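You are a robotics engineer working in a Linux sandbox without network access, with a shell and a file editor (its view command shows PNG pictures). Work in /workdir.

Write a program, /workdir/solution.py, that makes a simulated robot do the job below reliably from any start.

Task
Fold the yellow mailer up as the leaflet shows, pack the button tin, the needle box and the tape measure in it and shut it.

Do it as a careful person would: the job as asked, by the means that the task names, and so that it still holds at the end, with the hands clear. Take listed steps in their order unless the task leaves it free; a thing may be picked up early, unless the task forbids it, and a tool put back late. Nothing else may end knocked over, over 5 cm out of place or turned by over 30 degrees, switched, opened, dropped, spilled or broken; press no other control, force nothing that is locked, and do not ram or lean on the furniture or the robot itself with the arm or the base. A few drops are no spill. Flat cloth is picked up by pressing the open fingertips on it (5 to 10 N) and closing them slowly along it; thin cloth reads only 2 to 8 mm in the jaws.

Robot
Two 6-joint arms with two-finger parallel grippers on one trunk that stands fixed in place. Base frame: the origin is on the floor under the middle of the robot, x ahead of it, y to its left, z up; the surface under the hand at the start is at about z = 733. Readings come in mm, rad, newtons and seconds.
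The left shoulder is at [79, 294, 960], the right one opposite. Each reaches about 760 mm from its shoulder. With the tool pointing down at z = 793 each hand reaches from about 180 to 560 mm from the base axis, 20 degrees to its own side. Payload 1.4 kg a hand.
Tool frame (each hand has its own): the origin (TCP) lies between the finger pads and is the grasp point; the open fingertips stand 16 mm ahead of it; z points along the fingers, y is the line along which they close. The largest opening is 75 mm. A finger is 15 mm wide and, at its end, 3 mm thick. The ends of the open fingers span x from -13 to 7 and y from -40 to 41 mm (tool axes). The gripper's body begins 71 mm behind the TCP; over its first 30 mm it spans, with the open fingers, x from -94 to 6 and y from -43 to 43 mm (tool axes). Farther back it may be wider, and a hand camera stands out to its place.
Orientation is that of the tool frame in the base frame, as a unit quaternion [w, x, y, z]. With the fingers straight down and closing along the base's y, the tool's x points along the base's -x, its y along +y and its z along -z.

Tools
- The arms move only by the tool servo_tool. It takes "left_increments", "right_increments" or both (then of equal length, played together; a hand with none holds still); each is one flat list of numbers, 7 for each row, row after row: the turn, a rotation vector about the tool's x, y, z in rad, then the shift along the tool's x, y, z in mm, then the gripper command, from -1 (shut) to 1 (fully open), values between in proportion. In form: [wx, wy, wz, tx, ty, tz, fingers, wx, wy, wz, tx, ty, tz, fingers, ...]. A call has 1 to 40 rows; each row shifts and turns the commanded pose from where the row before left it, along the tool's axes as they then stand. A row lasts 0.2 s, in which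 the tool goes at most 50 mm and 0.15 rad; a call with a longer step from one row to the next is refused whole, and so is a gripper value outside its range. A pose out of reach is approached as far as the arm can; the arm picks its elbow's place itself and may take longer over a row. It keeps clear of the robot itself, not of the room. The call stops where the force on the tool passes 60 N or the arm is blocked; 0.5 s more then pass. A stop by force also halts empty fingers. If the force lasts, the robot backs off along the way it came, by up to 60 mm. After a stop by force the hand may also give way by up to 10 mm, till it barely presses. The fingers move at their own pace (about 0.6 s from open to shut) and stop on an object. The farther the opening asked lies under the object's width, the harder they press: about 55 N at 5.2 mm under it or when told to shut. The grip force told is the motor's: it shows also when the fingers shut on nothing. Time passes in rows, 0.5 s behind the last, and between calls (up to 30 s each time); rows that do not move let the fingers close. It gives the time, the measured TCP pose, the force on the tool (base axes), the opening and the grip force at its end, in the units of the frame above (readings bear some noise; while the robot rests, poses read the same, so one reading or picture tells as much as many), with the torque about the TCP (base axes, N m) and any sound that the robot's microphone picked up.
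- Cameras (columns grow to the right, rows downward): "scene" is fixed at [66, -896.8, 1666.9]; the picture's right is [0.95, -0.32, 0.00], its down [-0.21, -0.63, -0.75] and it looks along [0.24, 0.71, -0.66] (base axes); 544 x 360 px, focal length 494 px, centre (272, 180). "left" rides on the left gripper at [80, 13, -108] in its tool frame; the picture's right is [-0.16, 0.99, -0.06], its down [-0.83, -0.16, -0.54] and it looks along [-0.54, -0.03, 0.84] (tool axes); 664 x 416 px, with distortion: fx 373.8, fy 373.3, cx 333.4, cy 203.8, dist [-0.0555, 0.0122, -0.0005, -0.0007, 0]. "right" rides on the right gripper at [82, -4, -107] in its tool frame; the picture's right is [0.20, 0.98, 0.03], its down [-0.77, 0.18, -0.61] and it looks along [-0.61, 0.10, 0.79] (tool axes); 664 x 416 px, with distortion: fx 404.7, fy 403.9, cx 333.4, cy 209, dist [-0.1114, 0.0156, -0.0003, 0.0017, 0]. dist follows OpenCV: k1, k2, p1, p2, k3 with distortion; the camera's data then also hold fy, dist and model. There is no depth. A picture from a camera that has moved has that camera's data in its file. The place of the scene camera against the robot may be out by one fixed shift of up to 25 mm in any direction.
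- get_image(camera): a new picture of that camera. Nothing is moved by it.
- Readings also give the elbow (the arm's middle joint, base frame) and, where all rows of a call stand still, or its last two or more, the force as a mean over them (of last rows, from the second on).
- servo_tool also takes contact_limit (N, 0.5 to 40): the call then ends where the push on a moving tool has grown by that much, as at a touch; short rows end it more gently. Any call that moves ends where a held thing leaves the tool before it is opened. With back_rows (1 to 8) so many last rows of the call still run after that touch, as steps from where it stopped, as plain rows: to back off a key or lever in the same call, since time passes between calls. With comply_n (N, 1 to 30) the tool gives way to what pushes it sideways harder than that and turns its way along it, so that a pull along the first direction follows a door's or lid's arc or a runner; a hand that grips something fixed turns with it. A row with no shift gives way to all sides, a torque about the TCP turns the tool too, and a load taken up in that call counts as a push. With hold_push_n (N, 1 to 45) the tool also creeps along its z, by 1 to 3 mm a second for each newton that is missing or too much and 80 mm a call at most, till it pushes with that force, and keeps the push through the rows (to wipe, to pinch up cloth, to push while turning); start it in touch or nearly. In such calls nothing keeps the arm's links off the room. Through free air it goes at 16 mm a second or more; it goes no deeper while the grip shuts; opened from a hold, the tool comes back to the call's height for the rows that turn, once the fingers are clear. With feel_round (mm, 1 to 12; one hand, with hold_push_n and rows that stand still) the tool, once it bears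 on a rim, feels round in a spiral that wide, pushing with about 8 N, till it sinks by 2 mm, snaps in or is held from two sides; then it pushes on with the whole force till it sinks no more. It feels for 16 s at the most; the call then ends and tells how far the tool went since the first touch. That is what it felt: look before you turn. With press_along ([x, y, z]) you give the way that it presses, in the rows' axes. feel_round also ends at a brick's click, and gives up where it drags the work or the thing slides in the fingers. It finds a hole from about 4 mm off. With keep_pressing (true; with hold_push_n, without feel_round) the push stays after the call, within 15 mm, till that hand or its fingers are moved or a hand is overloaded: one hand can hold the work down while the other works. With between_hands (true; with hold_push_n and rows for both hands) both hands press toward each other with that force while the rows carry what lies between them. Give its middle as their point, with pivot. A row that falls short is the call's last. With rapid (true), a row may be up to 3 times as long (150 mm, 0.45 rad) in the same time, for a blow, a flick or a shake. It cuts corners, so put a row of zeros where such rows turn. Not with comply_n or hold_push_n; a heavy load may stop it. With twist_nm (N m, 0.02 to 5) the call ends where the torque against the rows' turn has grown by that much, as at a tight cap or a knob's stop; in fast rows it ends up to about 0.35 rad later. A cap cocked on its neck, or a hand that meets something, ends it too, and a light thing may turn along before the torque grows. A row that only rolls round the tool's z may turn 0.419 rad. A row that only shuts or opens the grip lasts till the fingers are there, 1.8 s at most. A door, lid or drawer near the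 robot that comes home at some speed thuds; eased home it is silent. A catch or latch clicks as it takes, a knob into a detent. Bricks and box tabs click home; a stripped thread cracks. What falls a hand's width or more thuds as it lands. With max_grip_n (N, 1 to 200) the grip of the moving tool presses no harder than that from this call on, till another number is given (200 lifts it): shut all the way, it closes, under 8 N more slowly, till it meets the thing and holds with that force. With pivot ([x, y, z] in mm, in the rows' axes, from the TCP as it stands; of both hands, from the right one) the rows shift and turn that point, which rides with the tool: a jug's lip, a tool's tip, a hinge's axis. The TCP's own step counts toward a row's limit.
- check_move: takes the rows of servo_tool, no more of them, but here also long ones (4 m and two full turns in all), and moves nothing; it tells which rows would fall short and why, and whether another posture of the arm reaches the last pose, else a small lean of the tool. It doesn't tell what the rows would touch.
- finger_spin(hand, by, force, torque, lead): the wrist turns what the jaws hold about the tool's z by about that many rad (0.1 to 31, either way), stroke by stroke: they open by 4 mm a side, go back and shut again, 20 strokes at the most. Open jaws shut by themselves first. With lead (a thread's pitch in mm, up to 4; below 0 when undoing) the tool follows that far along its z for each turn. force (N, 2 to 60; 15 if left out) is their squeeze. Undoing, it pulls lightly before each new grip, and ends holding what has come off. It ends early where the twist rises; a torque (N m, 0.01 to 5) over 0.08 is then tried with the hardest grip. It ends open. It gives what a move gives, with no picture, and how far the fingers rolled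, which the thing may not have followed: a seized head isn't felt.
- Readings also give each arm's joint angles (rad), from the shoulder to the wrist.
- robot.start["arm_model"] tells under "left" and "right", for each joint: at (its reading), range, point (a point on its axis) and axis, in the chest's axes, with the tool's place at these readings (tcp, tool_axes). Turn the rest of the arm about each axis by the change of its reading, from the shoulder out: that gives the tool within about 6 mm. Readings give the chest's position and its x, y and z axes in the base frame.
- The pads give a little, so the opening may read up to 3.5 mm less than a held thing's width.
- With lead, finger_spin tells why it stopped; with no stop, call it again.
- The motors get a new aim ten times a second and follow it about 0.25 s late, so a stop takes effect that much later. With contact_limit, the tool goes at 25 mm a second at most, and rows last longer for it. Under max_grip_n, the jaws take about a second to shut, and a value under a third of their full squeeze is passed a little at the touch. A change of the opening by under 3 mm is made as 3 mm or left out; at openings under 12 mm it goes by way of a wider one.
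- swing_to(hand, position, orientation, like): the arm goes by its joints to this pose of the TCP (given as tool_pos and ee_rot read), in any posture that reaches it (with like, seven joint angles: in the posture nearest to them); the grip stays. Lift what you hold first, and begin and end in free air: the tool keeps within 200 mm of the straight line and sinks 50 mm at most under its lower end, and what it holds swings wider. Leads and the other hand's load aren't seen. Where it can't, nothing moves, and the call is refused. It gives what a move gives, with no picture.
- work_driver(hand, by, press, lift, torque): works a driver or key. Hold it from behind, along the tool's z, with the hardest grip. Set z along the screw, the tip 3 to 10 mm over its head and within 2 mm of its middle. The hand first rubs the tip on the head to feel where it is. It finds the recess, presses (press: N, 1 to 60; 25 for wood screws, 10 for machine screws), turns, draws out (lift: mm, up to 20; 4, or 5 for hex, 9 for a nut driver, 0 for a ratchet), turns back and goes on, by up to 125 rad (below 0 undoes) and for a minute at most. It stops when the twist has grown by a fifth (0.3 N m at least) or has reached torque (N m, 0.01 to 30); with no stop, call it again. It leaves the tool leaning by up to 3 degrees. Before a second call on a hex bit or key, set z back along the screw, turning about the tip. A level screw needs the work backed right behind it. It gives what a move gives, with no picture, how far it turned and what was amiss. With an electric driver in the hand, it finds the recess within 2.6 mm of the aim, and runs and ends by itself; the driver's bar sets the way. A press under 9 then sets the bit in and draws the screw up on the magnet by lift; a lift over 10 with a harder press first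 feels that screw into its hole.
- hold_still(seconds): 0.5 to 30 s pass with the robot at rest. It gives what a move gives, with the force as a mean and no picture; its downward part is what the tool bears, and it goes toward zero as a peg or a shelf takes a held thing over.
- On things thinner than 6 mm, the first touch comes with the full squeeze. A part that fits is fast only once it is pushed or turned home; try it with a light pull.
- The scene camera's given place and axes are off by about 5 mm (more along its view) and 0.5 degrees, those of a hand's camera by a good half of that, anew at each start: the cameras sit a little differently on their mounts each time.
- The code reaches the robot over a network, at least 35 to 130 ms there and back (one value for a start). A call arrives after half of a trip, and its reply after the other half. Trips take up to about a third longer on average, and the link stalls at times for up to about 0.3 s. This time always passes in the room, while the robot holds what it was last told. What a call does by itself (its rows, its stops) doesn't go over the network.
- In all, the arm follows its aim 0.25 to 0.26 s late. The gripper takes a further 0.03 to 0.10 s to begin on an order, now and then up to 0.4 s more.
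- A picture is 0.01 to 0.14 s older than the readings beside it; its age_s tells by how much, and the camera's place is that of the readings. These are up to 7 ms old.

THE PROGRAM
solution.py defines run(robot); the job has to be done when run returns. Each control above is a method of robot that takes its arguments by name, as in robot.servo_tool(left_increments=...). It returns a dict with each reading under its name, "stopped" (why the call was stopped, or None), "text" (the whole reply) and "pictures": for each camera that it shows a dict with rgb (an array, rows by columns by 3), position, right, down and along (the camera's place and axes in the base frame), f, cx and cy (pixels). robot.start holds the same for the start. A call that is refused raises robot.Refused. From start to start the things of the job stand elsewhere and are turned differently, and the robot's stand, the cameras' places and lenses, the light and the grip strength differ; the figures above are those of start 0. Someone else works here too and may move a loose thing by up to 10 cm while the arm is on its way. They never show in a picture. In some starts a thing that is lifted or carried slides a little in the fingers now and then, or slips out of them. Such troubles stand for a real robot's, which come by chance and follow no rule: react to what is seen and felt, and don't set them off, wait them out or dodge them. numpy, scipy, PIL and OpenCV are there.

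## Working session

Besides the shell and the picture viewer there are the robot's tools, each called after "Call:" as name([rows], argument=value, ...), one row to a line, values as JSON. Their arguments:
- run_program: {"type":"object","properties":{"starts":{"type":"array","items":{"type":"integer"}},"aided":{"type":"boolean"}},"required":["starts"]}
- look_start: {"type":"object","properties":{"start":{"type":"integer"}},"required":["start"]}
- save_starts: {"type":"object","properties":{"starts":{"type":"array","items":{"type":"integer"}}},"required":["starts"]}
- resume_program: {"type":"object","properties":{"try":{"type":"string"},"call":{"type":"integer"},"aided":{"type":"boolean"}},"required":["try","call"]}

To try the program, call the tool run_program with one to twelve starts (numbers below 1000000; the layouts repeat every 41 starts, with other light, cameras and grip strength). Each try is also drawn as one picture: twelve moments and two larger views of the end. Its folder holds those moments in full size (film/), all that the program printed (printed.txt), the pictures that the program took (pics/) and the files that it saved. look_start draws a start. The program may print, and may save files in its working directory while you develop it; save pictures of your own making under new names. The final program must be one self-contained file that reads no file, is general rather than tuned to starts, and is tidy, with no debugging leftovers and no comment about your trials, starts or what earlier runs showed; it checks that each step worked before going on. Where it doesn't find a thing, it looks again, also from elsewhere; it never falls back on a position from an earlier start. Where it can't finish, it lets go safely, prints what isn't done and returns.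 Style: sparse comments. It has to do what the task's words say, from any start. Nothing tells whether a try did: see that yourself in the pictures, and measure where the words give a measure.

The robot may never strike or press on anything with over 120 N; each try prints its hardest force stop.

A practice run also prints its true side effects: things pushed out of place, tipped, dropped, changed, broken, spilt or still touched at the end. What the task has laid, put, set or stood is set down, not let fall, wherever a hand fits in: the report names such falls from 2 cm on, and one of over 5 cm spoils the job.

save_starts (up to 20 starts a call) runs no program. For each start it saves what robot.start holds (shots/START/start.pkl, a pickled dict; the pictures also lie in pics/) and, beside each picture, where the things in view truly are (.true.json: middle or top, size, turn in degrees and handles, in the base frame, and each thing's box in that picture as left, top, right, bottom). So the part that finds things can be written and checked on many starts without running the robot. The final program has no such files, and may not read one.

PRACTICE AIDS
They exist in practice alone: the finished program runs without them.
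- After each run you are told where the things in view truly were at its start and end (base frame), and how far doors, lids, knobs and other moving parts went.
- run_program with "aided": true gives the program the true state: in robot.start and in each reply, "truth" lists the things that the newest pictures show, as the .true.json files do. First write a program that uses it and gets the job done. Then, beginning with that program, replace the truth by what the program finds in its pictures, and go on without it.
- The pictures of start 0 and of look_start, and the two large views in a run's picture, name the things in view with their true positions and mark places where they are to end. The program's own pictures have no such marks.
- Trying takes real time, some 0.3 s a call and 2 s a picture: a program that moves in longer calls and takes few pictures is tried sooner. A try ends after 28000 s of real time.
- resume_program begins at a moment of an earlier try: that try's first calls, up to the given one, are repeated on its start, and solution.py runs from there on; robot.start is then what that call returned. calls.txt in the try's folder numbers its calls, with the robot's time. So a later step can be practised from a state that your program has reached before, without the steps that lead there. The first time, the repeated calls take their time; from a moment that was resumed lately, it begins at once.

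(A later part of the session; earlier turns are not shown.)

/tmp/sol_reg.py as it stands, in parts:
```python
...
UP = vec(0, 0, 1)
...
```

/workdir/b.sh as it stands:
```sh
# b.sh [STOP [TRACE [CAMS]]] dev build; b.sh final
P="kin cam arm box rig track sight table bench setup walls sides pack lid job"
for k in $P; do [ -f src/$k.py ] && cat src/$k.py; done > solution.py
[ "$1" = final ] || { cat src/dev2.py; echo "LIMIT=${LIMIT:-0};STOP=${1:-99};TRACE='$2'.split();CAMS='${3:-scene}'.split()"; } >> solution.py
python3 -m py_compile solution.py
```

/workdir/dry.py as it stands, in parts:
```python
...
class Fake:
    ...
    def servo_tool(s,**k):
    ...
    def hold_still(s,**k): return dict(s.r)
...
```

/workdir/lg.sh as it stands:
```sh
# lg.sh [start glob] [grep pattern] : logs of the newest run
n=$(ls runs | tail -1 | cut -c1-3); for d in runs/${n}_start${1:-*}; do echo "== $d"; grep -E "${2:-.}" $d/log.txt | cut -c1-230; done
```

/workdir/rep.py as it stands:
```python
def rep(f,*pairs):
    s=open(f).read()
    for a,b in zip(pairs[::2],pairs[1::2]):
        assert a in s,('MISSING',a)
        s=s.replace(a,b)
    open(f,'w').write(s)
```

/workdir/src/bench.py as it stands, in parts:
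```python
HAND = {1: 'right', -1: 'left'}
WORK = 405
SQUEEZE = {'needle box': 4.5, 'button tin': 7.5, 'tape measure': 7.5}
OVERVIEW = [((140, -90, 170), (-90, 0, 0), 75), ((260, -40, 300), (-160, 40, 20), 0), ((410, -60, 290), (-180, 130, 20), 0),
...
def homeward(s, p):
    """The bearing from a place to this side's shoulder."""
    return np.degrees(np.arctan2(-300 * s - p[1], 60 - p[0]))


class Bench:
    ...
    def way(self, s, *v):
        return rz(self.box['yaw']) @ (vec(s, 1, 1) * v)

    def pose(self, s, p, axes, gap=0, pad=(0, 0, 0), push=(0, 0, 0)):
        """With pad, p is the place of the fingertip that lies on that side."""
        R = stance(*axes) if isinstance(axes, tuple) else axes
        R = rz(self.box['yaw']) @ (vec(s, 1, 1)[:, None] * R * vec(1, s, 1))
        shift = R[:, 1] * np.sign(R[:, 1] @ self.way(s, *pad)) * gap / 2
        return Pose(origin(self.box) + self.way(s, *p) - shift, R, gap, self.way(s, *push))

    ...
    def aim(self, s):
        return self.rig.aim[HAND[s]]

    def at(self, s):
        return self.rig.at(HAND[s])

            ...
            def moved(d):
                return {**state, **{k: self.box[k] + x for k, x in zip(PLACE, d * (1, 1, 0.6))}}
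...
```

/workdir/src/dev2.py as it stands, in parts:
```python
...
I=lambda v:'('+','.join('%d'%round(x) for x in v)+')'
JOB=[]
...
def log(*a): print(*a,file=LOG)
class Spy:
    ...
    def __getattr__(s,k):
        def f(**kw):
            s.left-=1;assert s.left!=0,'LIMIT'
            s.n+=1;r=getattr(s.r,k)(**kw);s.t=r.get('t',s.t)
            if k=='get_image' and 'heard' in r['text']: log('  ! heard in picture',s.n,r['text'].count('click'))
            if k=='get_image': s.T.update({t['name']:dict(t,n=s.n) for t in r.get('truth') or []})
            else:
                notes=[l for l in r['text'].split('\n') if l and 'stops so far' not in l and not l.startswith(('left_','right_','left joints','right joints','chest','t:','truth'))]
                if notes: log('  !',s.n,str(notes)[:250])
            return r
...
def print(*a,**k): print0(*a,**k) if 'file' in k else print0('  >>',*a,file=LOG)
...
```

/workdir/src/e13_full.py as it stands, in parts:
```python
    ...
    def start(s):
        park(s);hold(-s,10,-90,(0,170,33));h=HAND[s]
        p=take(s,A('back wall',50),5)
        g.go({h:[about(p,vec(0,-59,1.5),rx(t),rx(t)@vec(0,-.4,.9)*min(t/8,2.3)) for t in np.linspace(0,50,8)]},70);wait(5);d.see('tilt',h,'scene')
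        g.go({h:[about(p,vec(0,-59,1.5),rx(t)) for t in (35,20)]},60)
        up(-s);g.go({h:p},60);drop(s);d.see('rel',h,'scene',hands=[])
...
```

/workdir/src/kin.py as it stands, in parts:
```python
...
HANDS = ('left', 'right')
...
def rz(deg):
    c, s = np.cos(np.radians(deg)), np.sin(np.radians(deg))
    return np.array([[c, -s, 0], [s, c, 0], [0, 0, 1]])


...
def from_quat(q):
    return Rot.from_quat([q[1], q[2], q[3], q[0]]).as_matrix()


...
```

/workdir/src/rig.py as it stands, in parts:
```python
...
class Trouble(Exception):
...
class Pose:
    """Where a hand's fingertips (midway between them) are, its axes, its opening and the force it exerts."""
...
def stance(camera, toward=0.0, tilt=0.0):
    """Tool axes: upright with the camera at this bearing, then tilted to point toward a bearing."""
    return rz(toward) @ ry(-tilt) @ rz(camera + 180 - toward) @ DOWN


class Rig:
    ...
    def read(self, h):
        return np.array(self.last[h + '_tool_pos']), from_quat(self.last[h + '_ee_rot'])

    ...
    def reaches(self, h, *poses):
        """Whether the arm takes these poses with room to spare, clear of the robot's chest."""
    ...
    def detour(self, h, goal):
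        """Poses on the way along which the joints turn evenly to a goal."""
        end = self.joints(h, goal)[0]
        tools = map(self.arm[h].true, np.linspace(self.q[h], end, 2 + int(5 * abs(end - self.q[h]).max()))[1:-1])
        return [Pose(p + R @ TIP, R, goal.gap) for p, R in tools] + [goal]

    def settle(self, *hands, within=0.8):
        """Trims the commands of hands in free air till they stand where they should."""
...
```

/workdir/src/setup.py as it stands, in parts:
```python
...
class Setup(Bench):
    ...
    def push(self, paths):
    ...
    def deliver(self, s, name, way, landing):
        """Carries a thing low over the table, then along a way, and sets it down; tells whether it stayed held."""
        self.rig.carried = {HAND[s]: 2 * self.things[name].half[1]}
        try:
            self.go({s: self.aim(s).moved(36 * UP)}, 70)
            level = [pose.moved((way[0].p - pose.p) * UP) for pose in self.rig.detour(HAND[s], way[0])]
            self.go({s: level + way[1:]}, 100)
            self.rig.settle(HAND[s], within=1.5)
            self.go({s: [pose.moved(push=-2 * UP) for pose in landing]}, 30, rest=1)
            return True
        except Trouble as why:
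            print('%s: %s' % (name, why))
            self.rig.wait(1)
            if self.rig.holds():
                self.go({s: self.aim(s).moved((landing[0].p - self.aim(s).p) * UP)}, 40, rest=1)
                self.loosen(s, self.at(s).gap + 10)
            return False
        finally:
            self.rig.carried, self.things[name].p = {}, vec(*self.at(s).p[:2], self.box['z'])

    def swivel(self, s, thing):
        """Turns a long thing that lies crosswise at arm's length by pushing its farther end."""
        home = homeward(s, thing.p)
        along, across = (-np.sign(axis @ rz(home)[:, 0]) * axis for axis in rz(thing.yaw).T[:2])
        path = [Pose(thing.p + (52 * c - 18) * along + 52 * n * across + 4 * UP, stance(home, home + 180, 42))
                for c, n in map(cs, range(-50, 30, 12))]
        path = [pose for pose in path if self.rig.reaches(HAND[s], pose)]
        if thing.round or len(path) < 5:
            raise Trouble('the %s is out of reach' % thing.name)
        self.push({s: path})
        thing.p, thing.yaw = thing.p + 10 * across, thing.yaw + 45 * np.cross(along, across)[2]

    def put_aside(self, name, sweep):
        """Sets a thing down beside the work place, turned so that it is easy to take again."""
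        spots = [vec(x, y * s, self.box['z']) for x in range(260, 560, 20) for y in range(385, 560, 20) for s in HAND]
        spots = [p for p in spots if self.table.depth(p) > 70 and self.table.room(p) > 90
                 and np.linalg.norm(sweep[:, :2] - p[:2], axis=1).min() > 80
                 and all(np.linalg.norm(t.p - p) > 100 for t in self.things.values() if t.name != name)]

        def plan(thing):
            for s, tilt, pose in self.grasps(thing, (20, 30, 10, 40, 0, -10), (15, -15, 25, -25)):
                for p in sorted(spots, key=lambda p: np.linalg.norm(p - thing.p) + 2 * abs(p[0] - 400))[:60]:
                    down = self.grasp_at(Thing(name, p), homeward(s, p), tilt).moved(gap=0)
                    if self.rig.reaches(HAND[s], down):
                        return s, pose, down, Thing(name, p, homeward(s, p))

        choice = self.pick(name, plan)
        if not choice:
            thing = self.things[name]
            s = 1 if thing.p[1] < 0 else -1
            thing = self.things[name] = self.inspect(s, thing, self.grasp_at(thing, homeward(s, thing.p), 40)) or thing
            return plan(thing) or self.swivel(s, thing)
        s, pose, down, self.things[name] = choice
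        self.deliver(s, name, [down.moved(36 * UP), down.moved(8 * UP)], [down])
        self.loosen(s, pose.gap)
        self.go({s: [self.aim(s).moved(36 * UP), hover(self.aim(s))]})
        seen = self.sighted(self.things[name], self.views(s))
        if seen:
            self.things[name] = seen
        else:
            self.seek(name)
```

View /workdir/pics/m.png

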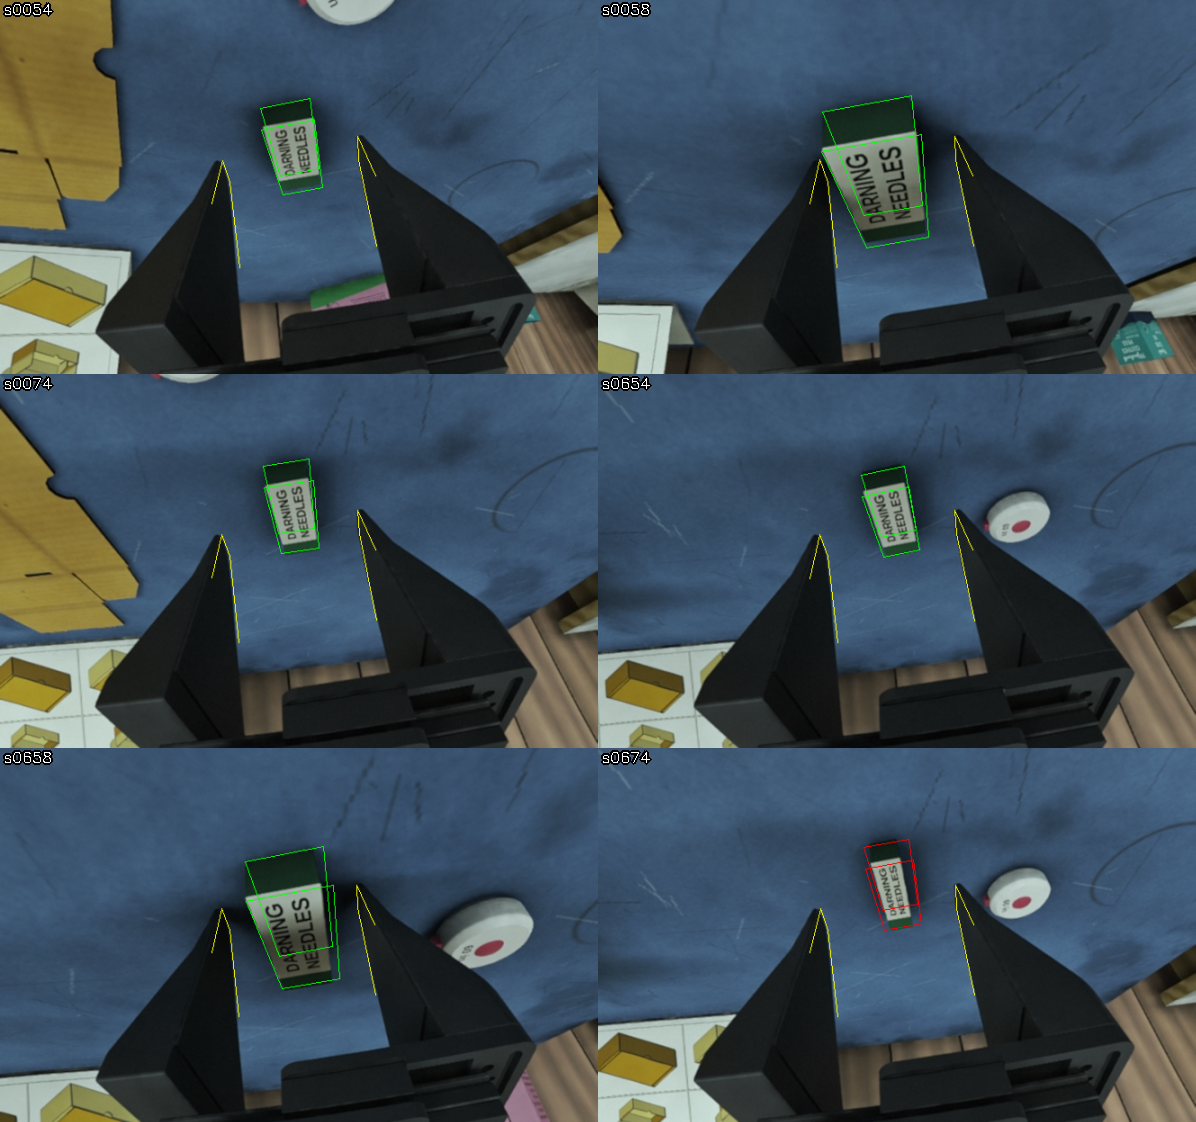

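```bash
cd /workdir && python3 - <<'E'
from rep import rep
rep('src/dev2.py',"""            if k=='get_image' and 'heard'""","""            if 'calls' in TRACE and k=='servo_tool':
                for h in HANDS:
                    if h+'_increments' in kw:
                        w=np.reshape(kw[h+'_increments'],(-1,7));log('     c',s.n,'%.1f'%s.t,h[0],len(w),'g%.2f'%w[-1,6],kw.get('max_grip_n',''),'open',r[h+'_opening'],'gf',r[h+'_grasp_force'],I(r[h+'_tool_pos']),'F',I(r[h+'_force']))
            if k=='get_image' and 'heard'""")
E
LIMIT=26 sh b.sh -1 calls
```

```text
(no output)
```

Call:
resume_program(try="119_start16", call=50)

```text
start 16: the program ran to its end; ended at 89 s after 28 calls; force stops 0; side effects: the hand isn't clear of mk needles; picture: runs/120_start16/film.png
truly, at the start (base frame, mm): yellow mailer middle [401.0, 119.0, 726.0], turned -173.0 degrees; button tin middle [295.0, -216.0, 737.0], turned 38.0 degrees; yellow mailer inside top [402.0, 115.0, 728.0], turned -173.0 degrees; needle box middle [409.0, 359.0, 735.0], turned -145.0 degrees; tape measure middle [287.0, 324.0, 734.0], turned 53.0 degrees; yellow mailer right back ear middle [292.0, 19.0, 726.0], turned to 0.0 degrees (shut 90.0, open 0.0); yellow mailer right lid wing middle [317.0, -66.0, 726.0], turned to 0.0 degrees (shut 90.0, open 0.0); yellow mailer right wall top middle [245.0, 99.0, 726.0], turned to 0.0 degrees (shut 90.0, open 0.0); yellow mailer right outer wall middle [276.0, 103.0, 726.0], turned to -0.0 degrees (shut 90.0, open 0.0); yellow mailer right inner wall middle [215.0, 95.0, 726.0], turned to 0.0 degrees (shut 90.0, open 0.0); yellow mailer back wall middle [412.0, 33.0, 726.0], turned to -0.0 degrees (shut 90.0,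 open 0.0); yellow mailer lid middle [423.0, -51.0, 726.0], turned to -0.0 degrees (shut 90.0, open 0.0); yellow mailer tuck flap middle [434.0, -132.0, 726.0], turned to -0.0 degrees (shut 90.0, open 0.0); yellow mailer right front ear middle [270.0, 188.0, 726.0], turned to -0.0 degrees (shut 90.0, open 0.0); yellow mailer front wall middle [390.0, 204.0, 726.0], turned to 0.0 degrees (shut 90.0, open 0.0); yellow mailer left lid wing middle [530.0, -39.0, 726.0], turned to 0.0 degrees (shut 90.0, open 0.0)
truly, at the end (base frame, mm): yellow mailer middle [401.0, 119.0, 726.0], turned -173.0 degrees; button tin middle [295.0, -216.0, 737.0], turned 38.0 degrees; yellow mailer inside top [402.0, 115.0, 728.0], turned -173.0 degrees; needle box middle [408.0, 384.0, 735.0], turned -166.0 degrees; tape measure middle [287.0, 324.0, 734.0], turned 53.0 degrees; yellow mailer front wall middle [390.0, 204.0, 726.0], turned to 0.0 degrees (shut 90.0, open 0.0); yellow mailer left front ear middle [510.0, 219.0, 726.0], turned to -0.0 degrees (shut 90.0, open 0.0); yellow mailer right front ear middle [270.0, 188.0, 726.0], turned to -0.0 degrees (shut 90.0, open 0.0); yellow mailer left outer wall middle [526.0, 135.0, 726.0], turned to -0.0 degrees (shut 90.0, open 0.0); yellow mailer left wall top middle [557.0, 139.0, 726.0], turned to 0.0 degrees (shut 90.0, open 0.0); yellow mailer left inner wall middle [587.0, 143.0, 726.0], turned to 0.0 degrees (shut 90.0, open 0.0); yellow mailer right outer wall middle [276.0, 103.0, 726.0], turned to -0.0 degrees (shut 90.0, open 0.0); yellow mailer tuck flap middle [434.0, -132.0, 726.0], turned to -0.0 degrees (shut 90.0, open 0.0); yellow mailer right wall top middle [245.0, 99.0, 726.0], turned to 0.0 degrees (shut 90.0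, open 0.0); yellow mailer right inner wall middle [215.0, 95.0, 726.0], turned to 0.0 degrees (shut 90.0, open 0.0); yellow mailer right lid wing middle [317.0, -66.0, 726.0], turned to 0.0 degrees (shut 90.0, open 0.0)
truly, parts that move: yellow mailer right back ear turns from 90 (shut) to 0 (open) degrees: 0 at the start, 0 to 0 on the way, 0 at the end; yellow mailer right lid wing turns from 90 (shut) to 0 (open) degrees: 0 at the start, 0 to 0 on the way, 0 at the end; yellow mailer right wall top turns from 90 (shut) to 0 (open) degrees: 0 at the start, 0 to 0 on the way, 0 at the end; yellow mailer right outer wall turns from 90 (shut) to 0 (open) degrees: -0 at the start, -0 to -0 on the way, -0 at the end; yellow mailer right inner wall turns from 90 (shut) to 0 (open) degrees: 0 at the start, 0 to 0 on the way, 0 at the end; yellow mailer back wall turns from 90 (shut) to 0 (open) degrees: -0 at the start, -0 to -0 on the way, -0 at the end; yellow mailer lid turns from 90 (shut) to 0 (open) degrees: -0 at the start, -0 to -0 on the way, -0 at the end; yellow mailer tuck flap turns from 90 (shut) to 0 (open) degrees: -0 at the start, -0 to -0 on the way, -0 at the end
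```

```bash
cd /workdir && sh lg.sh 16 | cut -c1-150
```

```text
== runs/120_start16
resumed /workdir/ck2/16_345.9_108.9_865.5_345.8_-110.2_865.3_56.5.pkl [ 346.   108.8  865.5  345.8 -110.2  865.6   56.5]
     c 51 58.8 r 8 g1.00  open 75.0 gf 0.1 (327,-375,891) F (-2,0,0)
     c 52 61.0 l 8 g0.60  open 60.0 gf 0.0 (348,312,816) F (-1,-2,0)
  54   needle box (392,356,726) seen (396,359,726,36) true(395,361,735,-145,0)
     c 55 65.0 l 9 g0.60  open 60.0 gf 0.2 (400,357,750) F (-1,0,1)
     c 56 66.3 l 4 g0.60  open 59.8 gf 0.0 (396,355,742) F (-2,1,11)
  58   needle box (396,359,726) seen (396,359,726,35) true(395,361,735,-145,0)
     c 59 68.7 l 3 g0.60  open 60.0 gf 0.0 (398,356,746) F (1,1,-1)
     c 60 69.5 l 1 g0.60  open 60.0 gf 0.0 (407,357,749) F (-3,0,1)
     c 61 70.4 l 1 g0.60  open 60.0 gf 0.1 (410,357,750) F (1,0,1)
     c 62 71.2 l 1 g0.60  open 60.0 gf 0.0 (407,357,747) F (0,-1,0)
     c 63 72.0 l 1 g0.60  open 60.0 gf 0.1 (404,356,745) F (-1,-1,0)
     c 64 75.4 l 4 g-1.00 4.5 open 30.9 gf 5.1 (404,356,745) F (0,0,2)
     c 65 76.7 l 4 g-1.00 4.5 open 30.9 gf 5.6 (404,356,745) F (-1,0,2)
     c 66 77.9 l 3 g-1.00  open 30.9 gf 5.0 (406,357,784) F (0,1,-1)
     c 67 80.1 l 8 g-1.00  open 30.9 gf 4.7 (404,386,753) F (1,0,0)
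     c 68 80.8 l 1 g-1.00  open 30.9 gf 5.1 (406,385,754) F (-1,0,0)
     c 69 81.6 l 1 g-1.00  open 30.9 gf 5.3 (409,386,756) F (-2,0,0)
     c 70 82.4 l 1 g-1.00  open 30.9 gf 5.0 (405,386,754) F (5,1,-1)
     c 71 83.2 l 1 g-1.00  open 30.9 gf 4.6 (405,386,754) F (-2,0,1)
     c 72 84.3 l 3 g-1.00  open 30.9 gf 5.0 (401,384,745) F (-1,1,4)
     c 73 85.7 l 4 g0.60 4.5 open 60.0 gf 0.1 (404,384,744) F (-3,1,-1)
     c 74 87.1 l 4 g0.60 4.5 open 60.0 gf 0.2 (404,384,744) F (-1,1,0)
     c 75 88.5 l 4 g0.60 200 open 60.0 gf 0.1 (404,384,744) F (0,-1,0)
LIMIT
  78   88s end: box(387,121,-173) err(0,0,0) l e(-64,-7,-81) P(0,0,0) g60
real 36s
```

```bash
cd /workdir && cat > solution.py <<'E'
def run(robot):
    print([l for l in robot.start['text'].split('\n') if not l.startswith(('right','chest','truth'))])
    for _ in range(3):
        r=robot.hold_still(seconds=.5);print(r['t'],r['left_tool_pos'],r['left_opening'],r['left_grasp_force'],r['left_force'],'crack' in r['text'])
E
```

```text
(no output)
```

Call:
resume_program(try="119_start16", call=68)

```text
start 16: the program ran to its end; ended at 85 s after 3 calls; force stops 0; side effects: mk needles broken; mk needles is still touched; picture: runs/121_start16/film.png
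truly, at the start (base frame, mm): yellow mailer middle [401.0, 119.0, 726.0], turned -173.0 degrees; button tin middle [295.0, -216.0, 737.0], turned 38.0 degrees; yellow mailer inside top [402.0, 115.0, 728.0], turned -173.0 degrees; needle box middle [409.0, 359.0, 735.0], turned -145.0 degrees; tape measure middle [287.0, 324.0, 734.0], turned 53.0 degrees; yellow mailer right back ear middle [292.0, 19.0, 726.0], turned to 0.0 degrees (shut 90.0, open 0.0); yellow mailer right lid wing middle [317.0, -66.0, 726.0], turned to 0.0 degrees (shut 90.0, open 0.0); yellow mailer right wall top middle [245.0, 99.0, 726.0], turned to 0.0 degrees (shut 90.0, open 0.0); yellow mailer right outer wall middle [276.0, 103.0, 726.0], turned to -0.0 degrees (shut 90.0, open 0.0); yellow mailer right inner wall middle [215.0, 95.0, 726.0], turned to 0.0 degrees (shut 90.0, open 0.0); yellow mailer back wall middle [412.0, 33.0, 726.0], turned to -0.0 degrees (shut 90.0, open 0.0); yellow mailer lid middle [423.0, -51.0, 726.0], turned to -0.0 degrees (shut 90.0, open 0.0); yellow mailer tuck flap middle [434.0, -132.0, 726.0], turned to -0.0 degrees (shut 90.0, open 0.0); yellow mailer right front ear middle [270.0, 188.0, 726.0], turned to -0.0 degrees (shut 90.0, open 0.0); yellow mailer front wall middle [390.0, 204.0, 726.0], turned to 0.0 degrees (shut 90.0, open 0.0); yellow mailer left lid wing middle [530.0, -39.0, 726.0], turned to 0.0 degrees (shut 90.0, open 0.0)
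truly, at the end (base frame, mm): yellow mailer middle [401.0, 119.0, 726.0], turned -173.0 degrees; button tin middle [295.0, -216.0, 737.0], turned 38.0 degrees; yellow mailer inside top [402.0, 115.0, 728.0], turned -173.0 degrees; needle box middle [406.0, 383.0, 735.0], turned -166.0 degrees; tape measure middle [287.0, 324.0, 734.0], turned 53.0 degrees; yellow mailer front wall middle [390.0, 204.0, 726.0], turned to 0.0 degrees (shut 90.0, open 0.0); yellow mailer left front ear middle [510.0, 219.0, 726.0], turned to -0.0 degrees (shut 90.0, open 0.0); yellow mailer right front ear middle [270.0, 188.0, 726.0], turned to -0.0 degrees (shut 90.0, open 0.0); yellow mailer left outer wall middle [526.0, 135.0, 726.0], turned to -0.0 degrees (shut 90.0, open 0.0); yellow mailer left wall top middle [557.0, 139.0, 726.0], turned to 0.0 degrees (shut 90.0, open 0.0); yellow mailer left inner wall middle [587.0, 143.0, 726.0], turned to 0.0 degrees (shut 90.0, open 0.0); yellow mailer right outer wall middle [276.0, 103.0, 726.0], turned to -0.0 degrees (shut 90.0, open 0.0); yellow mailer tuck flap middle [434.0, -132.0, 726.0], turned to -0.0 degrees (shut 90.0, open 0.0); yellow mailer right wall top middle [245.0, 99.0, 726.0], turned to 0.0 degrees (shut 90.0, open 0.0); yellow mailer right inner wall middle [215.0, 95.0, 726.0], turned to 0.0 degrees (shut 90.0, open 0.0); yellow mailer right lid wing middle [317.0, -66.0, 726.0], turned to 0.0 degrees (shut 90.0, open 0.0)
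truly, parts that move: yellow mailer right back ear turns from 90 (shut) to 0 (open) degrees: 0 at the start, 0 to 0 on the way, 0 at the end; yellow mailer right lid wing turns from 90 (shut) to 0 (open) degrees: 0 at the start, 0 to 0 on the way, 0 at the end; yellow mailer right wall top turns from 90 (shut) to 0 (open) degrees: 0 at the start, 0 to 0 on the way, 0 at the end; yellow mailer right outer wall turns from 90 (shut) to 0 (open) degrees: -0 at the start, -0 to -0 on the way, -0 at the end; yellow mailer right inner wall turns from 90 (shut) to 0 (open) degrees: 0 at the start, 0 to 0 on the way, 0 at the end; yellow mailer back wall turns from 90 (shut) to 0 (open) degrees: -0 at the start, -0 to -0 on the way, -0 at the end; yellow mailer lid turns from 90 (shut) to 0 (open) degrees: -0 at the start, -0 to -0 on the way, -0 at the end; yellow mailer tuck flap turns from 90 (shut) to 0 (open) degrees: -0 at the start, -0 to -0 on the way, -0 at the end
['t: 81.6', 'left_tool_pos: [403.9, 384.7, 746.5]', 'left_ee_rot: [0.181, -0.141, 0.973, 0.015]', 'left_force: [0.4, 1.2, 5.1]', 'left_wrist_torque: [-0.13, 0.26, -0.1]', 'left_opening: 26.5', 'left_grasp_force: 14.1', 'left_joint angles: [-0.251, 0.539, 0.0, 2.187, 0.051, 1.562, 0.04]', 'left_elbow: [211.0, 339.0, 1187.1]', "left joints allow a turn about the tool's z of: [2.094, -2.094]", 'heard: crack']
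82.6 [402.7, 385.5, 745.1] 21.9 17.8 [1.3, -0.6, -0.3] False
83.7 [402.8, 384.7, 745.0] 21.1 4.1 [-1.2, -0.7, 2.1] False
84.8 [402.8, 384.7, 745.0] 21.1 3.9 [-0.6, 0.3, 2.9] False
```

```bash
cd /workdir && cat > solution.py <<'E'
import numpy as np
from scipy.spatial.transform import Rotation as Ro
def run(robot):
    q=robot.start['left_ee_rot'];R=Ro.from_quat([*q[1:],q[0]]).as_matrix()
    def go(tag,d,g,n=1,**k):
        r=robot.servo_tool(left_increments=[0,0,0,*map(float,R.T@d),g/37.5-1]*n,**k);print(tag,r['t'],r['left_tool_pos'][2],r['left_opening'],r['left_grasp_force'],r['left_force'][2],'CRACK'*('crack' in r['text']),r['stopped'] or '',end=' | ');return r
    Z=np.zeros(3)
    for i in range(6): go('dn',(0,0,-5),0)
    go('up',(0,0,10),0,3);w=go('rest',Z,0,3)['left_opening']
    go('pos.5',Z,w-.5,4);go('free',Z,w-.5,4,max_grip_n=200);go('free',Z,w-.5,4)
    for f in (4.5,6,7.5,9,11,13,15,18,22):
        if 'crack' in go('F%g'%f,Z,0,4,max_grip_n=f)['text']: break
    go('after',Z,0,4)
E
```

```text
(no output)
```

Call:
resume_program(try="119_start16", call=67)

```text
start 16: the program ran to its end; ended at 105 s after 21 calls; force stops 0; side effects: mk needles broken; mk needles is still touched; picture: runs/122_start16/film.png
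truly, at the start (base frame, mm): yellow mailer middle [401.0, 119.0, 726.0], turned -173.0 degrees; button tin middle [295.0, -216.0, 737.0], turned 38.0 degrees; yellow mailer inside top [402.0, 115.0, 728.0], turned -173.0 degrees; needle box middle [409.0, 359.0, 735.0], turned -145.0 degrees; tape measure middle [287.0, 324.0, 734.0], turned 53.0 degrees; yellow mailer right back ear middle [292.0, 19.0, 726.0], turned to 0.0 degrees (shut 90.0, open 0.0); yellow mailer right lid wing middle [317.0, -66.0, 726.0], turned to 0.0 degrees (shut 90.0, open 0.0); yellow mailer right wall top middle [245.0, 99.0, 726.0], turned to 0.0 degrees (shut 90.0, open 0.0); yellow mailer right outer wall middle [276.0, 103.0, 726.0], turned to -0.0 degrees (shut 90.0, open 0.0); yellow mailer right inner wall middle [215.0, 95.0, 726.0], turned to 0.0 degrees (shut 90.0, open 0.0); yellow mailer back wall middle [412.0, 33.0, 726.0], turned to -0.0 degrees (shut 90.0, open 0.0); yellow mailer lid middle [423.0, -51.0, 726.0], turned to -0.0 degrees (shut 90.0, open 0.0); yellow mailer tuck flap middle [434.0, -132.0, 726.0], turned to -0.0 degrees (shut 90.0, open 0.0); yellow mailer right front ear middle [270.0, 188.0, 726.0], turned to -0.0 degrees (shut 90.0, open 0.0); yellow mailer front wall middle [390.0, 204.0, 726.0], turned to 0.0 degrees (shut 90.0, open 0.0); yellow mailer left lid wing middle [530.0, -39.0, 726.0], turned to 0.0 degrees (shut 90.0, open 0.0)
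truly, at the end (base frame, mm): yellow mailer middle [401.0, 119.0, 726.0], turned -173.0 degrees; button tin middle [295.0, -216.0, 737.0], turned 38.0 degrees; yellow mailer inside top [402.0, 115.0, 728.0], turned -173.0 degrees; needle box middle [409.0, 382.0, 742.0], turned -166.0 degrees; tape measure middle [287.0, 324.0, 734.0], turned 53.0 degrees; yellow mailer front wall middle [390.0, 204.0, 726.0], turned to 0.0 degrees (shut 90.0, open 0.0); yellow mailer left front ear middle [510.0, 219.0, 726.0], turned to -0.0 degrees (shut 90.0, open 0.0); yellow mailer right front ear middle [270.0, 188.0, 726.0], turned to -0.0 degrees (shut 90.0, open 0.0); yellow mailer left outer wall middle [526.0, 135.0, 726.0], turned to -0.0 degrees (shut 90.0, open 0.0); yellow mailer left wall top middle [557.0, 139.0, 726.0], turned to 0.0 degrees (shut 90.0, open 0.0); yellow mailer left inner wall middle [587.0, 143.0, 726.0], turned to 0.0 degrees (shut 90.0, open 0.0); yellow mailer right outer wall middle [276.0, 103.0, 726.0], turned to -0.0 degrees (shut 90.0, open 0.0); yellow mailer tuck flap middle [434.0, -132.0, 726.0], turned to -0.0 degrees (shut 90.0, open 0.0); yellow mailer right wall top middle [245.0, 99.0, 726.0], turned to 0.0 degrees (shut 90.0, open 0.0); yellow mailer right inner wall middle [215.0, 95.0, 726.0], turned to 0.0 degrees (shut 90.0, open 0.0); yellow mailer right lid wing middle [317.0, -66.0, 726.0], turned to 0.0 degrees (shut 90.0, open 0.0)
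truly, parts that move: yellow mailer right back ear turns from 90 (shut) to 0 (open) degrees: 0 at the start, 0 to 0 on the way, 0 at the end; yellow mailer right lid wing turns from 90 (shut) to 0 (open) degrees: 0 at the start, 0 to 0 on the way, 0 at the end; yellow mailer right wall top turns from 90 (shut) to 0 (open) degrees: 0 at the start, 0 to 0 on the way, 0 at the end; yellow mailer right outer wall turns from 90 (shut) to 0 (open) degrees: -0 at the start, -0 to -0 on the way, -0 at the end; yellow mailer right inner wall turns from 90 (shut) to 0 (open) degrees: 0 at the start, 0 to 0 on the way, 0 at the end; yellow mailer back wall turns from 90 (shut) to 0 (open) degrees: -0 at the start, -0 to -0 on the way, -0 at the end; yellow mailer lid turns from 90 (shut) to 0 (open) degrees: -0 at the start, -0 to -0 on the way, -0 at the end; yellow mailer tuck flap turns from 90 (shut) to 0 (open) degrees: -0 at the start, -0 to -0 on the way, -0 at the end
dn 80.6 748.8 32.5 2.9 -0.4   | dn 81.9 746.3 28.6 7.5 0.7 CRACK  | dn 82.7 745.8 28.2 6.5 5.8   | dn 83.4 745.4 28.2 6.8 11.1   | dn 84.2 745.0 28.2 6.3 15.7   | dn 85.0 742.5 28.2 7.2 17.0   | up 86.1 751.0 28.2 6.0 -1.5   | rest 87.3 750.9 28.2 6.3 -1.0   | pos.5 88.7 750.9 28.2 6.3 -0.8   | free 90.0 750.9 28.2 6.5 -1.5   | free 91.4 750.9 28.2 6.1 -0.3   | F4.5 92.8 750.9 28.2 6.2 -0.5   | F6 94.2 750.9 28.2 6.6 -0.3   | F7.5 95.5 750.9 28.2 6.5 -1.4   | F9 96.9 750.9 28.2 5.9 -1.2   | F11 98.2 751.4 26.5 7.7 -0.6   | F13 99.6 751.5 25.2 9.5 -1.0   | F15 101.0 751.7 21.6 10.6 -0.5   | F18 102.4 751.7 18.9 15.3 -1.4   | F22 103.7 751.7 15.5 20.5 -0.5   | after 105.1 751.7 15.3 20.5 -0.3   |
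```

```bash
cd /workdir && cat > solution.py <<'E'
import numpy as np
from scipy.spatial.transform import Rotation as Ro
def run(robot):
    q=robot.start['left_ee_rot'];R=Ro.from_quat([*q[1:],q[0]]).as_matrix()
    def go(tag,d,g,n=1,**k):
        r=robot.servo_tool(left_increments=[0,0,0,*map(float,R.T@d),g/37.5-1]*n,**k);print(tag,r['left_tool_pos'][2],r['left_opening'],r['left_grasp_force'],'CRACK'*('crack' in r['text']),r['stopped'] or '',end='| ');return r
    Z=np.zeros(3);w=robot.start['left_opening'];print(w,robot.start['left_grasp_force'])
    go('pos',Z,w-.6,4)
    for i in range(4): go('up',(0,0,10),w-.6)
    for i in range(4): go('y',(0,6,-7),w-.6)
    for i in range(3): go('dn',(0,0,-6),w-.6)
    go('free',Z,w-.6,4,max_grip_n=200)
    for d in(1,1.5,2,2.5,3,3.5,4,5,6,7,8):
        if 'crack' in go('d%g'%d,Z,w-d,4)['text']: break
E
```

```text
(no output)
```

Call:
resume_program(try="119_start16", call=64)

```text
start 16: the program ran to its end; ended at 88 s after 14 calls; force stops 0; side effects: mk needles broken; the hand isn't clear of mk needles; picture: runs/123_start16/film.png
truly, at the start (base frame, mm): yellow mailer middle [401.0, 119.0, 726.0], turned -173.0 degrees; button tin middle [295.0, -216.0, 737.0], turned 38.0 degrees; yellow mailer inside top [402.0, 115.0, 728.0], turned -173.0 degrees; needle box middle [409.0, 359.0, 735.0], turned -145.0 degrees; tape measure middle [287.0, 324.0, 734.0], turned 53.0 degrees; yellow mailer right back ear middle [292.0, 19.0, 726.0], turned to 0.0 degrees (shut 90.0, open 0.0); yellow mailer right lid wing middle [317.0, -66.0, 726.0], turned to 0.0 degrees (shut 90.0, open 0.0); yellow mailer right wall top middle [245.0, 99.0, 726.0], turned to 0.0 degrees (shut 90.0, open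 0.0); yellow mailer right outer wall middle [276.0, 103.0, 726.0], turned to -0.0 degrees (shut 90.0, open 0.0); yellow mailer right inner wall middle [215.0, 95.0, 726.0], turned to 0.0 degrees (shut 90.0, open 0.0); yellow mailer back wall middle [412.0, 33.0, 726.0], turned to -0.0 degrees (shut 90.0, open 0.0); yellow mailer lid middle [423.0, -51.0, 726.0], turned to -0.0 degrees (shut 90.0, open 0.0); yellow mailer tuck flap middle [434.0, -132.0, 726.0], turned to -0.0 degrees (shut 90.0, open 0.0); yellow mailer right front ear middle [270.0, 188.0, 726.0], turned to -0.0 degrees (shut 90.0, open 0.0); yellow mailer front wall middle [390.0, 204.0, 726.0], turned to 0.0 degrees (shut 90.0, open 0.0); yellow mailer left lid wing middle [530.0, -39.0, 726.0], turned to 0.0 degrees (shut 90.0, open 0.0)
truly, at the end (base frame, mm): yellow mailer middle [401.0, 119.0, 726.0], turned -173.0 degrees; button tin middle [295.0, -216.0, 737.0], turned 38.0 degrees; yellow mailer inside top [402.0, 115.0, 728.0], turned -173.0 degrees; needle box middle [409.0, 380.0, 735.0], turned -144.0 degrees; tape measure middle [287.0, 324.0, 734.0], turned 53.0 degrees; yellow mailer front wall middle [390.0, 204.0, 726.0], turned to 0.0 degrees (shut 90.0, open 0.0); yellow mailer left front ear middle [510.0, 219.0, 726.0], turned to -0.0 degrees (shut 90.0, open 0.0); yellow mailer right front ear middle [270.0, 188.0, 726.0], turned to -0.0 degrees (shut 90.0, open 0.0); yellow mailer left outer wall middle [526.0, 135.0, 726.0], turned to -0.0 degrees (shut 90.0, open 0.0); yellow mailer left wall top middle [557.0, 139.0, 726.0], turned to 0.0 degrees (shut 90.0, open 0.0); yellow mailer left inner wall middle [587.0, 143.0, 726.0], turned to 0.0 degrees (shut 90.0, open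 0.0); yellow mailer right outer wall middle [276.0, 103.0, 726.0], turned to -0.0 degrees (shut 90.0, open 0.0); yellow mailer tuck flap middle [434.0, -132.0, 726.0], turned to -0.0 degrees (shut 90.0, open 0.0); yellow mailer right wall top middle [245.0, 99.0, 726.0], turned to 0.0 degrees (shut 90.0, open 0.0); yellow mailer right inner wall middle [215.0, 95.0, 726.0], turned to 0.0 degrees (shut 90.0, open 0.0); yellow mailer back wall middle [412.0, 33.0, 726.0], turned to -0.0 degrees (shut 90.0, open 0.0)
truly, parts that move: yellow mailer right back ear turns from 90 (shut) to 0 (open) degrees: 0 at the start, 0 to 0 on the way, 0 at the end; yellow mailer right lid wing turns from 90 (shut) to 0 (open) degrees: 0 at the start, 0 to 0 on the way, 0 at the end; yellow mailer right wall top turns from 90 (shut) to 0 (open) degrees: 0 at the start, 0 to 0 on the way, 0 at the end; yellow mailer right outer wall turns from 90 (shut) to 0 (open) degrees: -0 at the start, -0 to -0 on the way, -0 at the end; yellow mailer right inner wall turns from 90 (shut) to 0 (open) degrees: 0 at the start, 0 to 0 on the way, 0 at the end; yellow mailer back wall turns from 90 (shut) to 0 (open) degrees: -0 at the start, -0 to -0 on the way, -0 at the end; yellow mailer lid turns from 90 (shut) to 0 (open) degrees: -0 at the start, -0 to -0 on the way, -0 at the end; yellow mailer tuck flap turns from 90 (shut) to 0 (open) degrees: -0 at the start, -0 to -0 on the way, -0 at the end
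32.5 3.2
pos 747.3 32.5 2.5  | up 751.7 32.5 2.9  | up 762.8 32.5 2.5  | up 772.5 32.5 3.1  | up 782.5 32.5 2.7  | y 780.9 32.5 3.0  | y 773.7 32.5 2.9  | y 766.2 32.5 2.7  | y 759.1 32.5 2.7  | dn 753.4 32.5 2.4  | dn 747.8 32.5 2.6  | dn 746.7 32.5 2.3  | free 747.0 32.5 2.4  | d1 747.4 31.5 0.0 CRACK stopped in row 1 (left hand): the held thing left the tool; the commanded pose is now the measured one|
```

```bash
cd /workdir && python3 - <<'E'
from rep import rep
s=open('src/setup.py').read()
a=s.index("    def swivel(");b=s.index("    def put_aside(")
s=s[:a]+'''    def fetch(self, s, thing):
        """Draws a thing that lies awkwardly at arm's length nearer, with the fingertips behind its nearer end."""
        home, along = homeward(s, thing.p), rz(thing.yaw)[:, 0]
        inward = rz(home)[:, 0]
        end = thing.p + np.sign(along @ inward) * (thing.half[0] - thing.half[1]) * along + 14 * UP
        path = [Pose(end + d * inward, stance(home, home + 180, 42), 0, inward - 1.2 * UP) for d in range(-36, 45, 6)]
        path = [pose for pose in path if self.rig.reaches(HAND[s], pose, pose.moved(40 * UP))]
        if len(path) < 6:
            raise Trouble('the %s is out of reach' % thing.name)
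        self.push({s: path})
        thing.p = thing.p + 30 * inward

'''+s[b:]
open('src/setup.py','w').write(s)
rep('src/setup.py',"self.swivel(s, thing)","self.fetch(s, thing)",
"""            self.go({s: self.aim(s).moved(36 * UP)}, 70)
            level = [pose.moved((way[0].p - pose.p) * UP) for pose in self.rig.detour(HAND[s], way[0])]
            self.go({s: level + way[1:]}, 100)
            self.rig.settle(HAND[s], within=1.5)
            self.go({s: [pose.moved(push=-2 * UP) for pose in landing]}, 30, rest=1)
""","""            self.go({s: self.aim(s).moved(36 * UP)}, 70)
            # Fingers that are told to shut snap on after a jolt, which would crush the carton: they stay as they are.
            gap = self.aim(s).gap = max(0, self.at(s).gap - 0.4) if name == 'needle box' else 0
            level = [pose.moved((way[0].p - pose.p) * UP) for pose in self.rig.detour(HAND[s], way[0])]
            self.go({s: [pose.moved(gap=gap) for pose in level + way[1:]]}, 100)
            self.rig.settle(HAND[s], within=1.5)
            self.go({s: [pose.moved(gap=gap, push=-2 * UP) for pose in landing]}, 30, rest=1)
""")
rep('src/bench.py',"'needle box': 4.5","'needle box': 3.5")
rep('src/dev2.py',"if 'calls' in TRACE and k=='servo_tool':","if k=='servo_tool' and ('calls' in TRACE or 'grips' in TRACE and 34 in JOB[0].rig.carried.values()):")
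E
LIMIT=160 sh b.sh -1 grips
```

```text
(no output)
```

Call:
resume_program(try="119_start25", call=50, aided=true)

```text
start 25: the program ran to its end; ended at 272 s after 162 calls; force stops 0; side effects: mk needles broken; picture: runs/124_start25/film.png
truly, at the start (base frame, mm): yellow mailer middle [386.0, -147.0, 728.0], turned 144.0 degrees; button tin middle [333.0, -465.0, 739.0], turned 168.0 degrees; yellow mailer inside top [384.0, -151.0, 729.0], turned 144.0 degrees; needle box middle [650.0, 72.0, 736.0], turned -107.0 degrees; tape measure middle [402.0, 143.0, 735.0], turned 77.0 degrees; yellow mailer left back ear middle [434.0, -287.0, 728.0], turned to 0.0 degrees (shut 90.0, open 0.0); yellow mailer left lid wing middle [371.0, -350.0, 728.0], turned to 0.0 degrees (shut 90.0, open 0.0); yellow mailer back wall middle [335.0, -217.0, 728.0], turned to -0.0 degrees (shut 90.0, open 0.0); yellow mailer lid middle [286.0, -286.0, 728.0], turned to -0.0 degrees (shut 90.0, open 0.0); yellow mailer left outer wall middle [488.0, -221.0, 728.0], turned to -0.0 degrees (shut 90.0, open 0.0); yellow mailer left wall top middle [513.0, -239.0, 728.0], turned to 0.0 degrees (shut 90.0, open 0.0); yellow mailer left inner wall middle [538.0, -257.0, 728.0], turned to 0.0 degrees (shut 90.0, open 0.0); yellow mailer tuck flap middle [238.0, -352.0, 728.0], turned to -0.0 degrees (shut 90.0, open 0.0); yellow mailer left front ear middle [534.0, -149.0, 728.0], turned to -0.0 degrees (shut 90.0, open 0.0); yellow mailer right lid wing middle [198.0, -224.0, 728.0], turned to 0.0 degrees (shut 90.0, open 0.0); yellow mailer right back ear middle [238.0, -145.0, 728.0], turned to 0.0 degrees (shut 90.0, open 0.0)
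truly, at the end (base frame, mm): yellow mailer middle [386.0, -147.0, 728.0], turned 144.0 degrees; button tin middle [399.0, -471.0, 739.0], turned -173.0 degrees; yellow mailer inside top [384.0, -151.0, 729.0], turned 144.0 degrees; needle box middle [584.0, 161.0, 736.0], turned -94.0 degrees; tape measure middle [413.0, 381.0, 735.0], turned 116.0 degrees; yellow mailer left lid wing middle [371.0, -350.0, 728.0], turned to 0.0 degrees (shut 90.0, open 0.0); yellow mailer tuck flap middle [238.0, -352.0, 728.0], turned to -0.0 degrees (shut 90.0, open 0.0); yellow mailer lid middle [286.0, -286.0, 728.0], turned to -0.0 degrees (shut 90.0, open 0.0); yellow mailer left back ear middle [434.0, -287.0, 728.0], turned to 0.0 degrees (shut 90.0, open 0.0); yellow mailer back wall middle [335.0, -217.0, 728.0], turned to -0.0 degrees (shut 90.0, open 0.0); yellow mailer right lid wing middle [198.0, -224.0, 728.0], turned to 0.0 degrees (shut 90.0, open 0.0); yellow mailer left outer wall middle [488.0, -221.0, 728.0], turned to -0.0 degrees (shut 90.0, open 0.0); yellow mailer left wall top middle [513.0, -239.0, 728.0], turned to 0.0 degrees (shut 90.0, open 0.0); yellow mailer right back ear middle [238.0, -145.0, 728.0], turned to 0.0 degrees (shut 90.0, open 0.0); yellow mailer left inner wall middle [538.0, -257.0, 728.0], turned to 0.0 degrees (shut 90.0, open 0.0); yellow mailer right outer wall middle [284.0, -73.0, 728.0], turned to -0.0 degrees (shut 90.0, open 0.0)
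truly, parts that move: yellow mailer left back ear turns from 90 (shut) to 0 (open) degrees: 0 at the start, 0 to 0 on the way, 0 at the end; yellow mailer left lid wing turns from 90 (shut) to 0 (open) degrees: 0 at the start, 0 to 0 on the way, 0 at the end; yellow mailer back wall turns from 90 (shut) to 0 (open) degrees: -0 at the start, -0 to -0 on the way, -0 at the end; yellow mailer lid turns from 90 (shut) to 0 (open) degrees: -0 at the start, -0 to -0 on the way, -0 at the end; yellow mailer left outer wall turns from 90 (shut) to 0 (open) degrees: -0 at the start, -0 to -0 on the way, -0 at the end; yellow mailer left wall top turns from 90 (shut) to 0 (open) degrees: 0 at the start, 0 to 0 on the way, 0 at the end; yellow mailer left inner wall turns from 90 (shut) to 0 (open) degrees: 0 at the start, 0 to 0 on the way, 0 at the end; yellow mailer tuck flap turns from 90 (shut) to 0 (open) degrees: -0 at the start, -0 to -0 on the way, -0 at the end
```

```bash
cd /workdir && sh lg.sh 25 | tail -n +9 | cut -c1-150
```

```text
 112   needle box (616,88,727) seen (641,78,727,73) true(646,77,736,-107,0)
 122   needle box (613,88,727) seen (567,105,727,76) true(573,105,736,-106,0)
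 127   needle box (567,105,727) seen (570,108,727,75) true(573,105,736,-106,0)
 131   needle box (570,108,727) seen (570,109,728,75) true(573,105,736,-106,0)
  ! 137 ['heard: crack']
     c 139 176.4 l 3 g-1.00  open 30.7 gf 4.7 (575,110,794) F (0,-1,-1)
     c 140 182.4 l 27 g-0.19  open 30.2 gf 0.0 (424,483,755) F (-2,-1,1)
     c 141 183.1 l 1 g-0.19  open 30.2 gf 0.1 (424,483,756) F (-3,-1,0)
     c 142 183.9 l 1 g-0.19  open 30.2 gf 0.1 (424,486,756) F (-1,-1,0)
     c 143 184.6 l 1 g-0.19  open 30.2 gf 0.1 (426,485,756) F (-1,0,0)
     c 144 185.8 l 3 g-0.19  open 30.2 gf 0.1 (421,483,748) F (0,1,6)
 150   needle box (416,484,727) seen None true(579,126,736,-105,1)
 181   needle box (560,132,727) seen (576,127,727,76) true(579,126,736,-105,1)
 186   needle box (576,127,727) seen (577,127,727,76) true(579,126,736,-105,1)
 190   needle box (577,127,727) seen (577,132,728,77) true(579,126,736,-105,1)
     c 197 254.0 l 3 g-1.00  open 24.4 gf 7.0 (584,133,796) F (1,-1,-1)
     c 198 259.7 l 26 g-0.36  open 23.5 gf 0.0 (424,484,755) F (-2,-2,2)
     c 199 260.5 l 1 g-0.36  open 23.5 gf 0.0 (423,484,754) F (-2,-1,1)
     c 200 261.2 l 1 g-0.36  open 23.5 gf 0.0 (424,484,756) F (-3,-1,0)
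     c 201 262.1 l 1 g-0.36  open 23.5 gf 0.1 (428,485,758) F (0,0,2)
     c 202 262.8 l 1 g-0.36  open 23.5 gf 0.1 (426,485,756) F (0,1,0)
     c 203 264.0 l 3 g-0.36  open 23.5 gf 0.1 (421,484,748) F (0,0,7)
 209   needle box (416,485,727) seen None true(580,166,736,-94,2)
LIMIT
 212  271s end: box(382,-142,-215) err(0,0,0) l e(-1,1,-26) P(0,0,0) g61
real 183s
```

```bash
cd /workdir && cat > solution.py <<'E'
import numpy as np
def run(robot):
    def go(g,**k):
        r=robot.servo_tool(left_increments=[x for w in g for x in [0,0,0,0,0,0,w/37.5-1]],**k);print('%.1f: %.0fs'%(g[-1],r['t']),r['left_opening'],r['left_grasp_force'],'CRACK'*('crack' in r['text']),r['stopped'] or '',end='| ');return r
    for w in np.arange(34.5,27,-.5):
        if 'crack' in go([w+4.5]*2+[w]*2,max_grip_n=200)['text']: break
E
```

```text
(no output)
```

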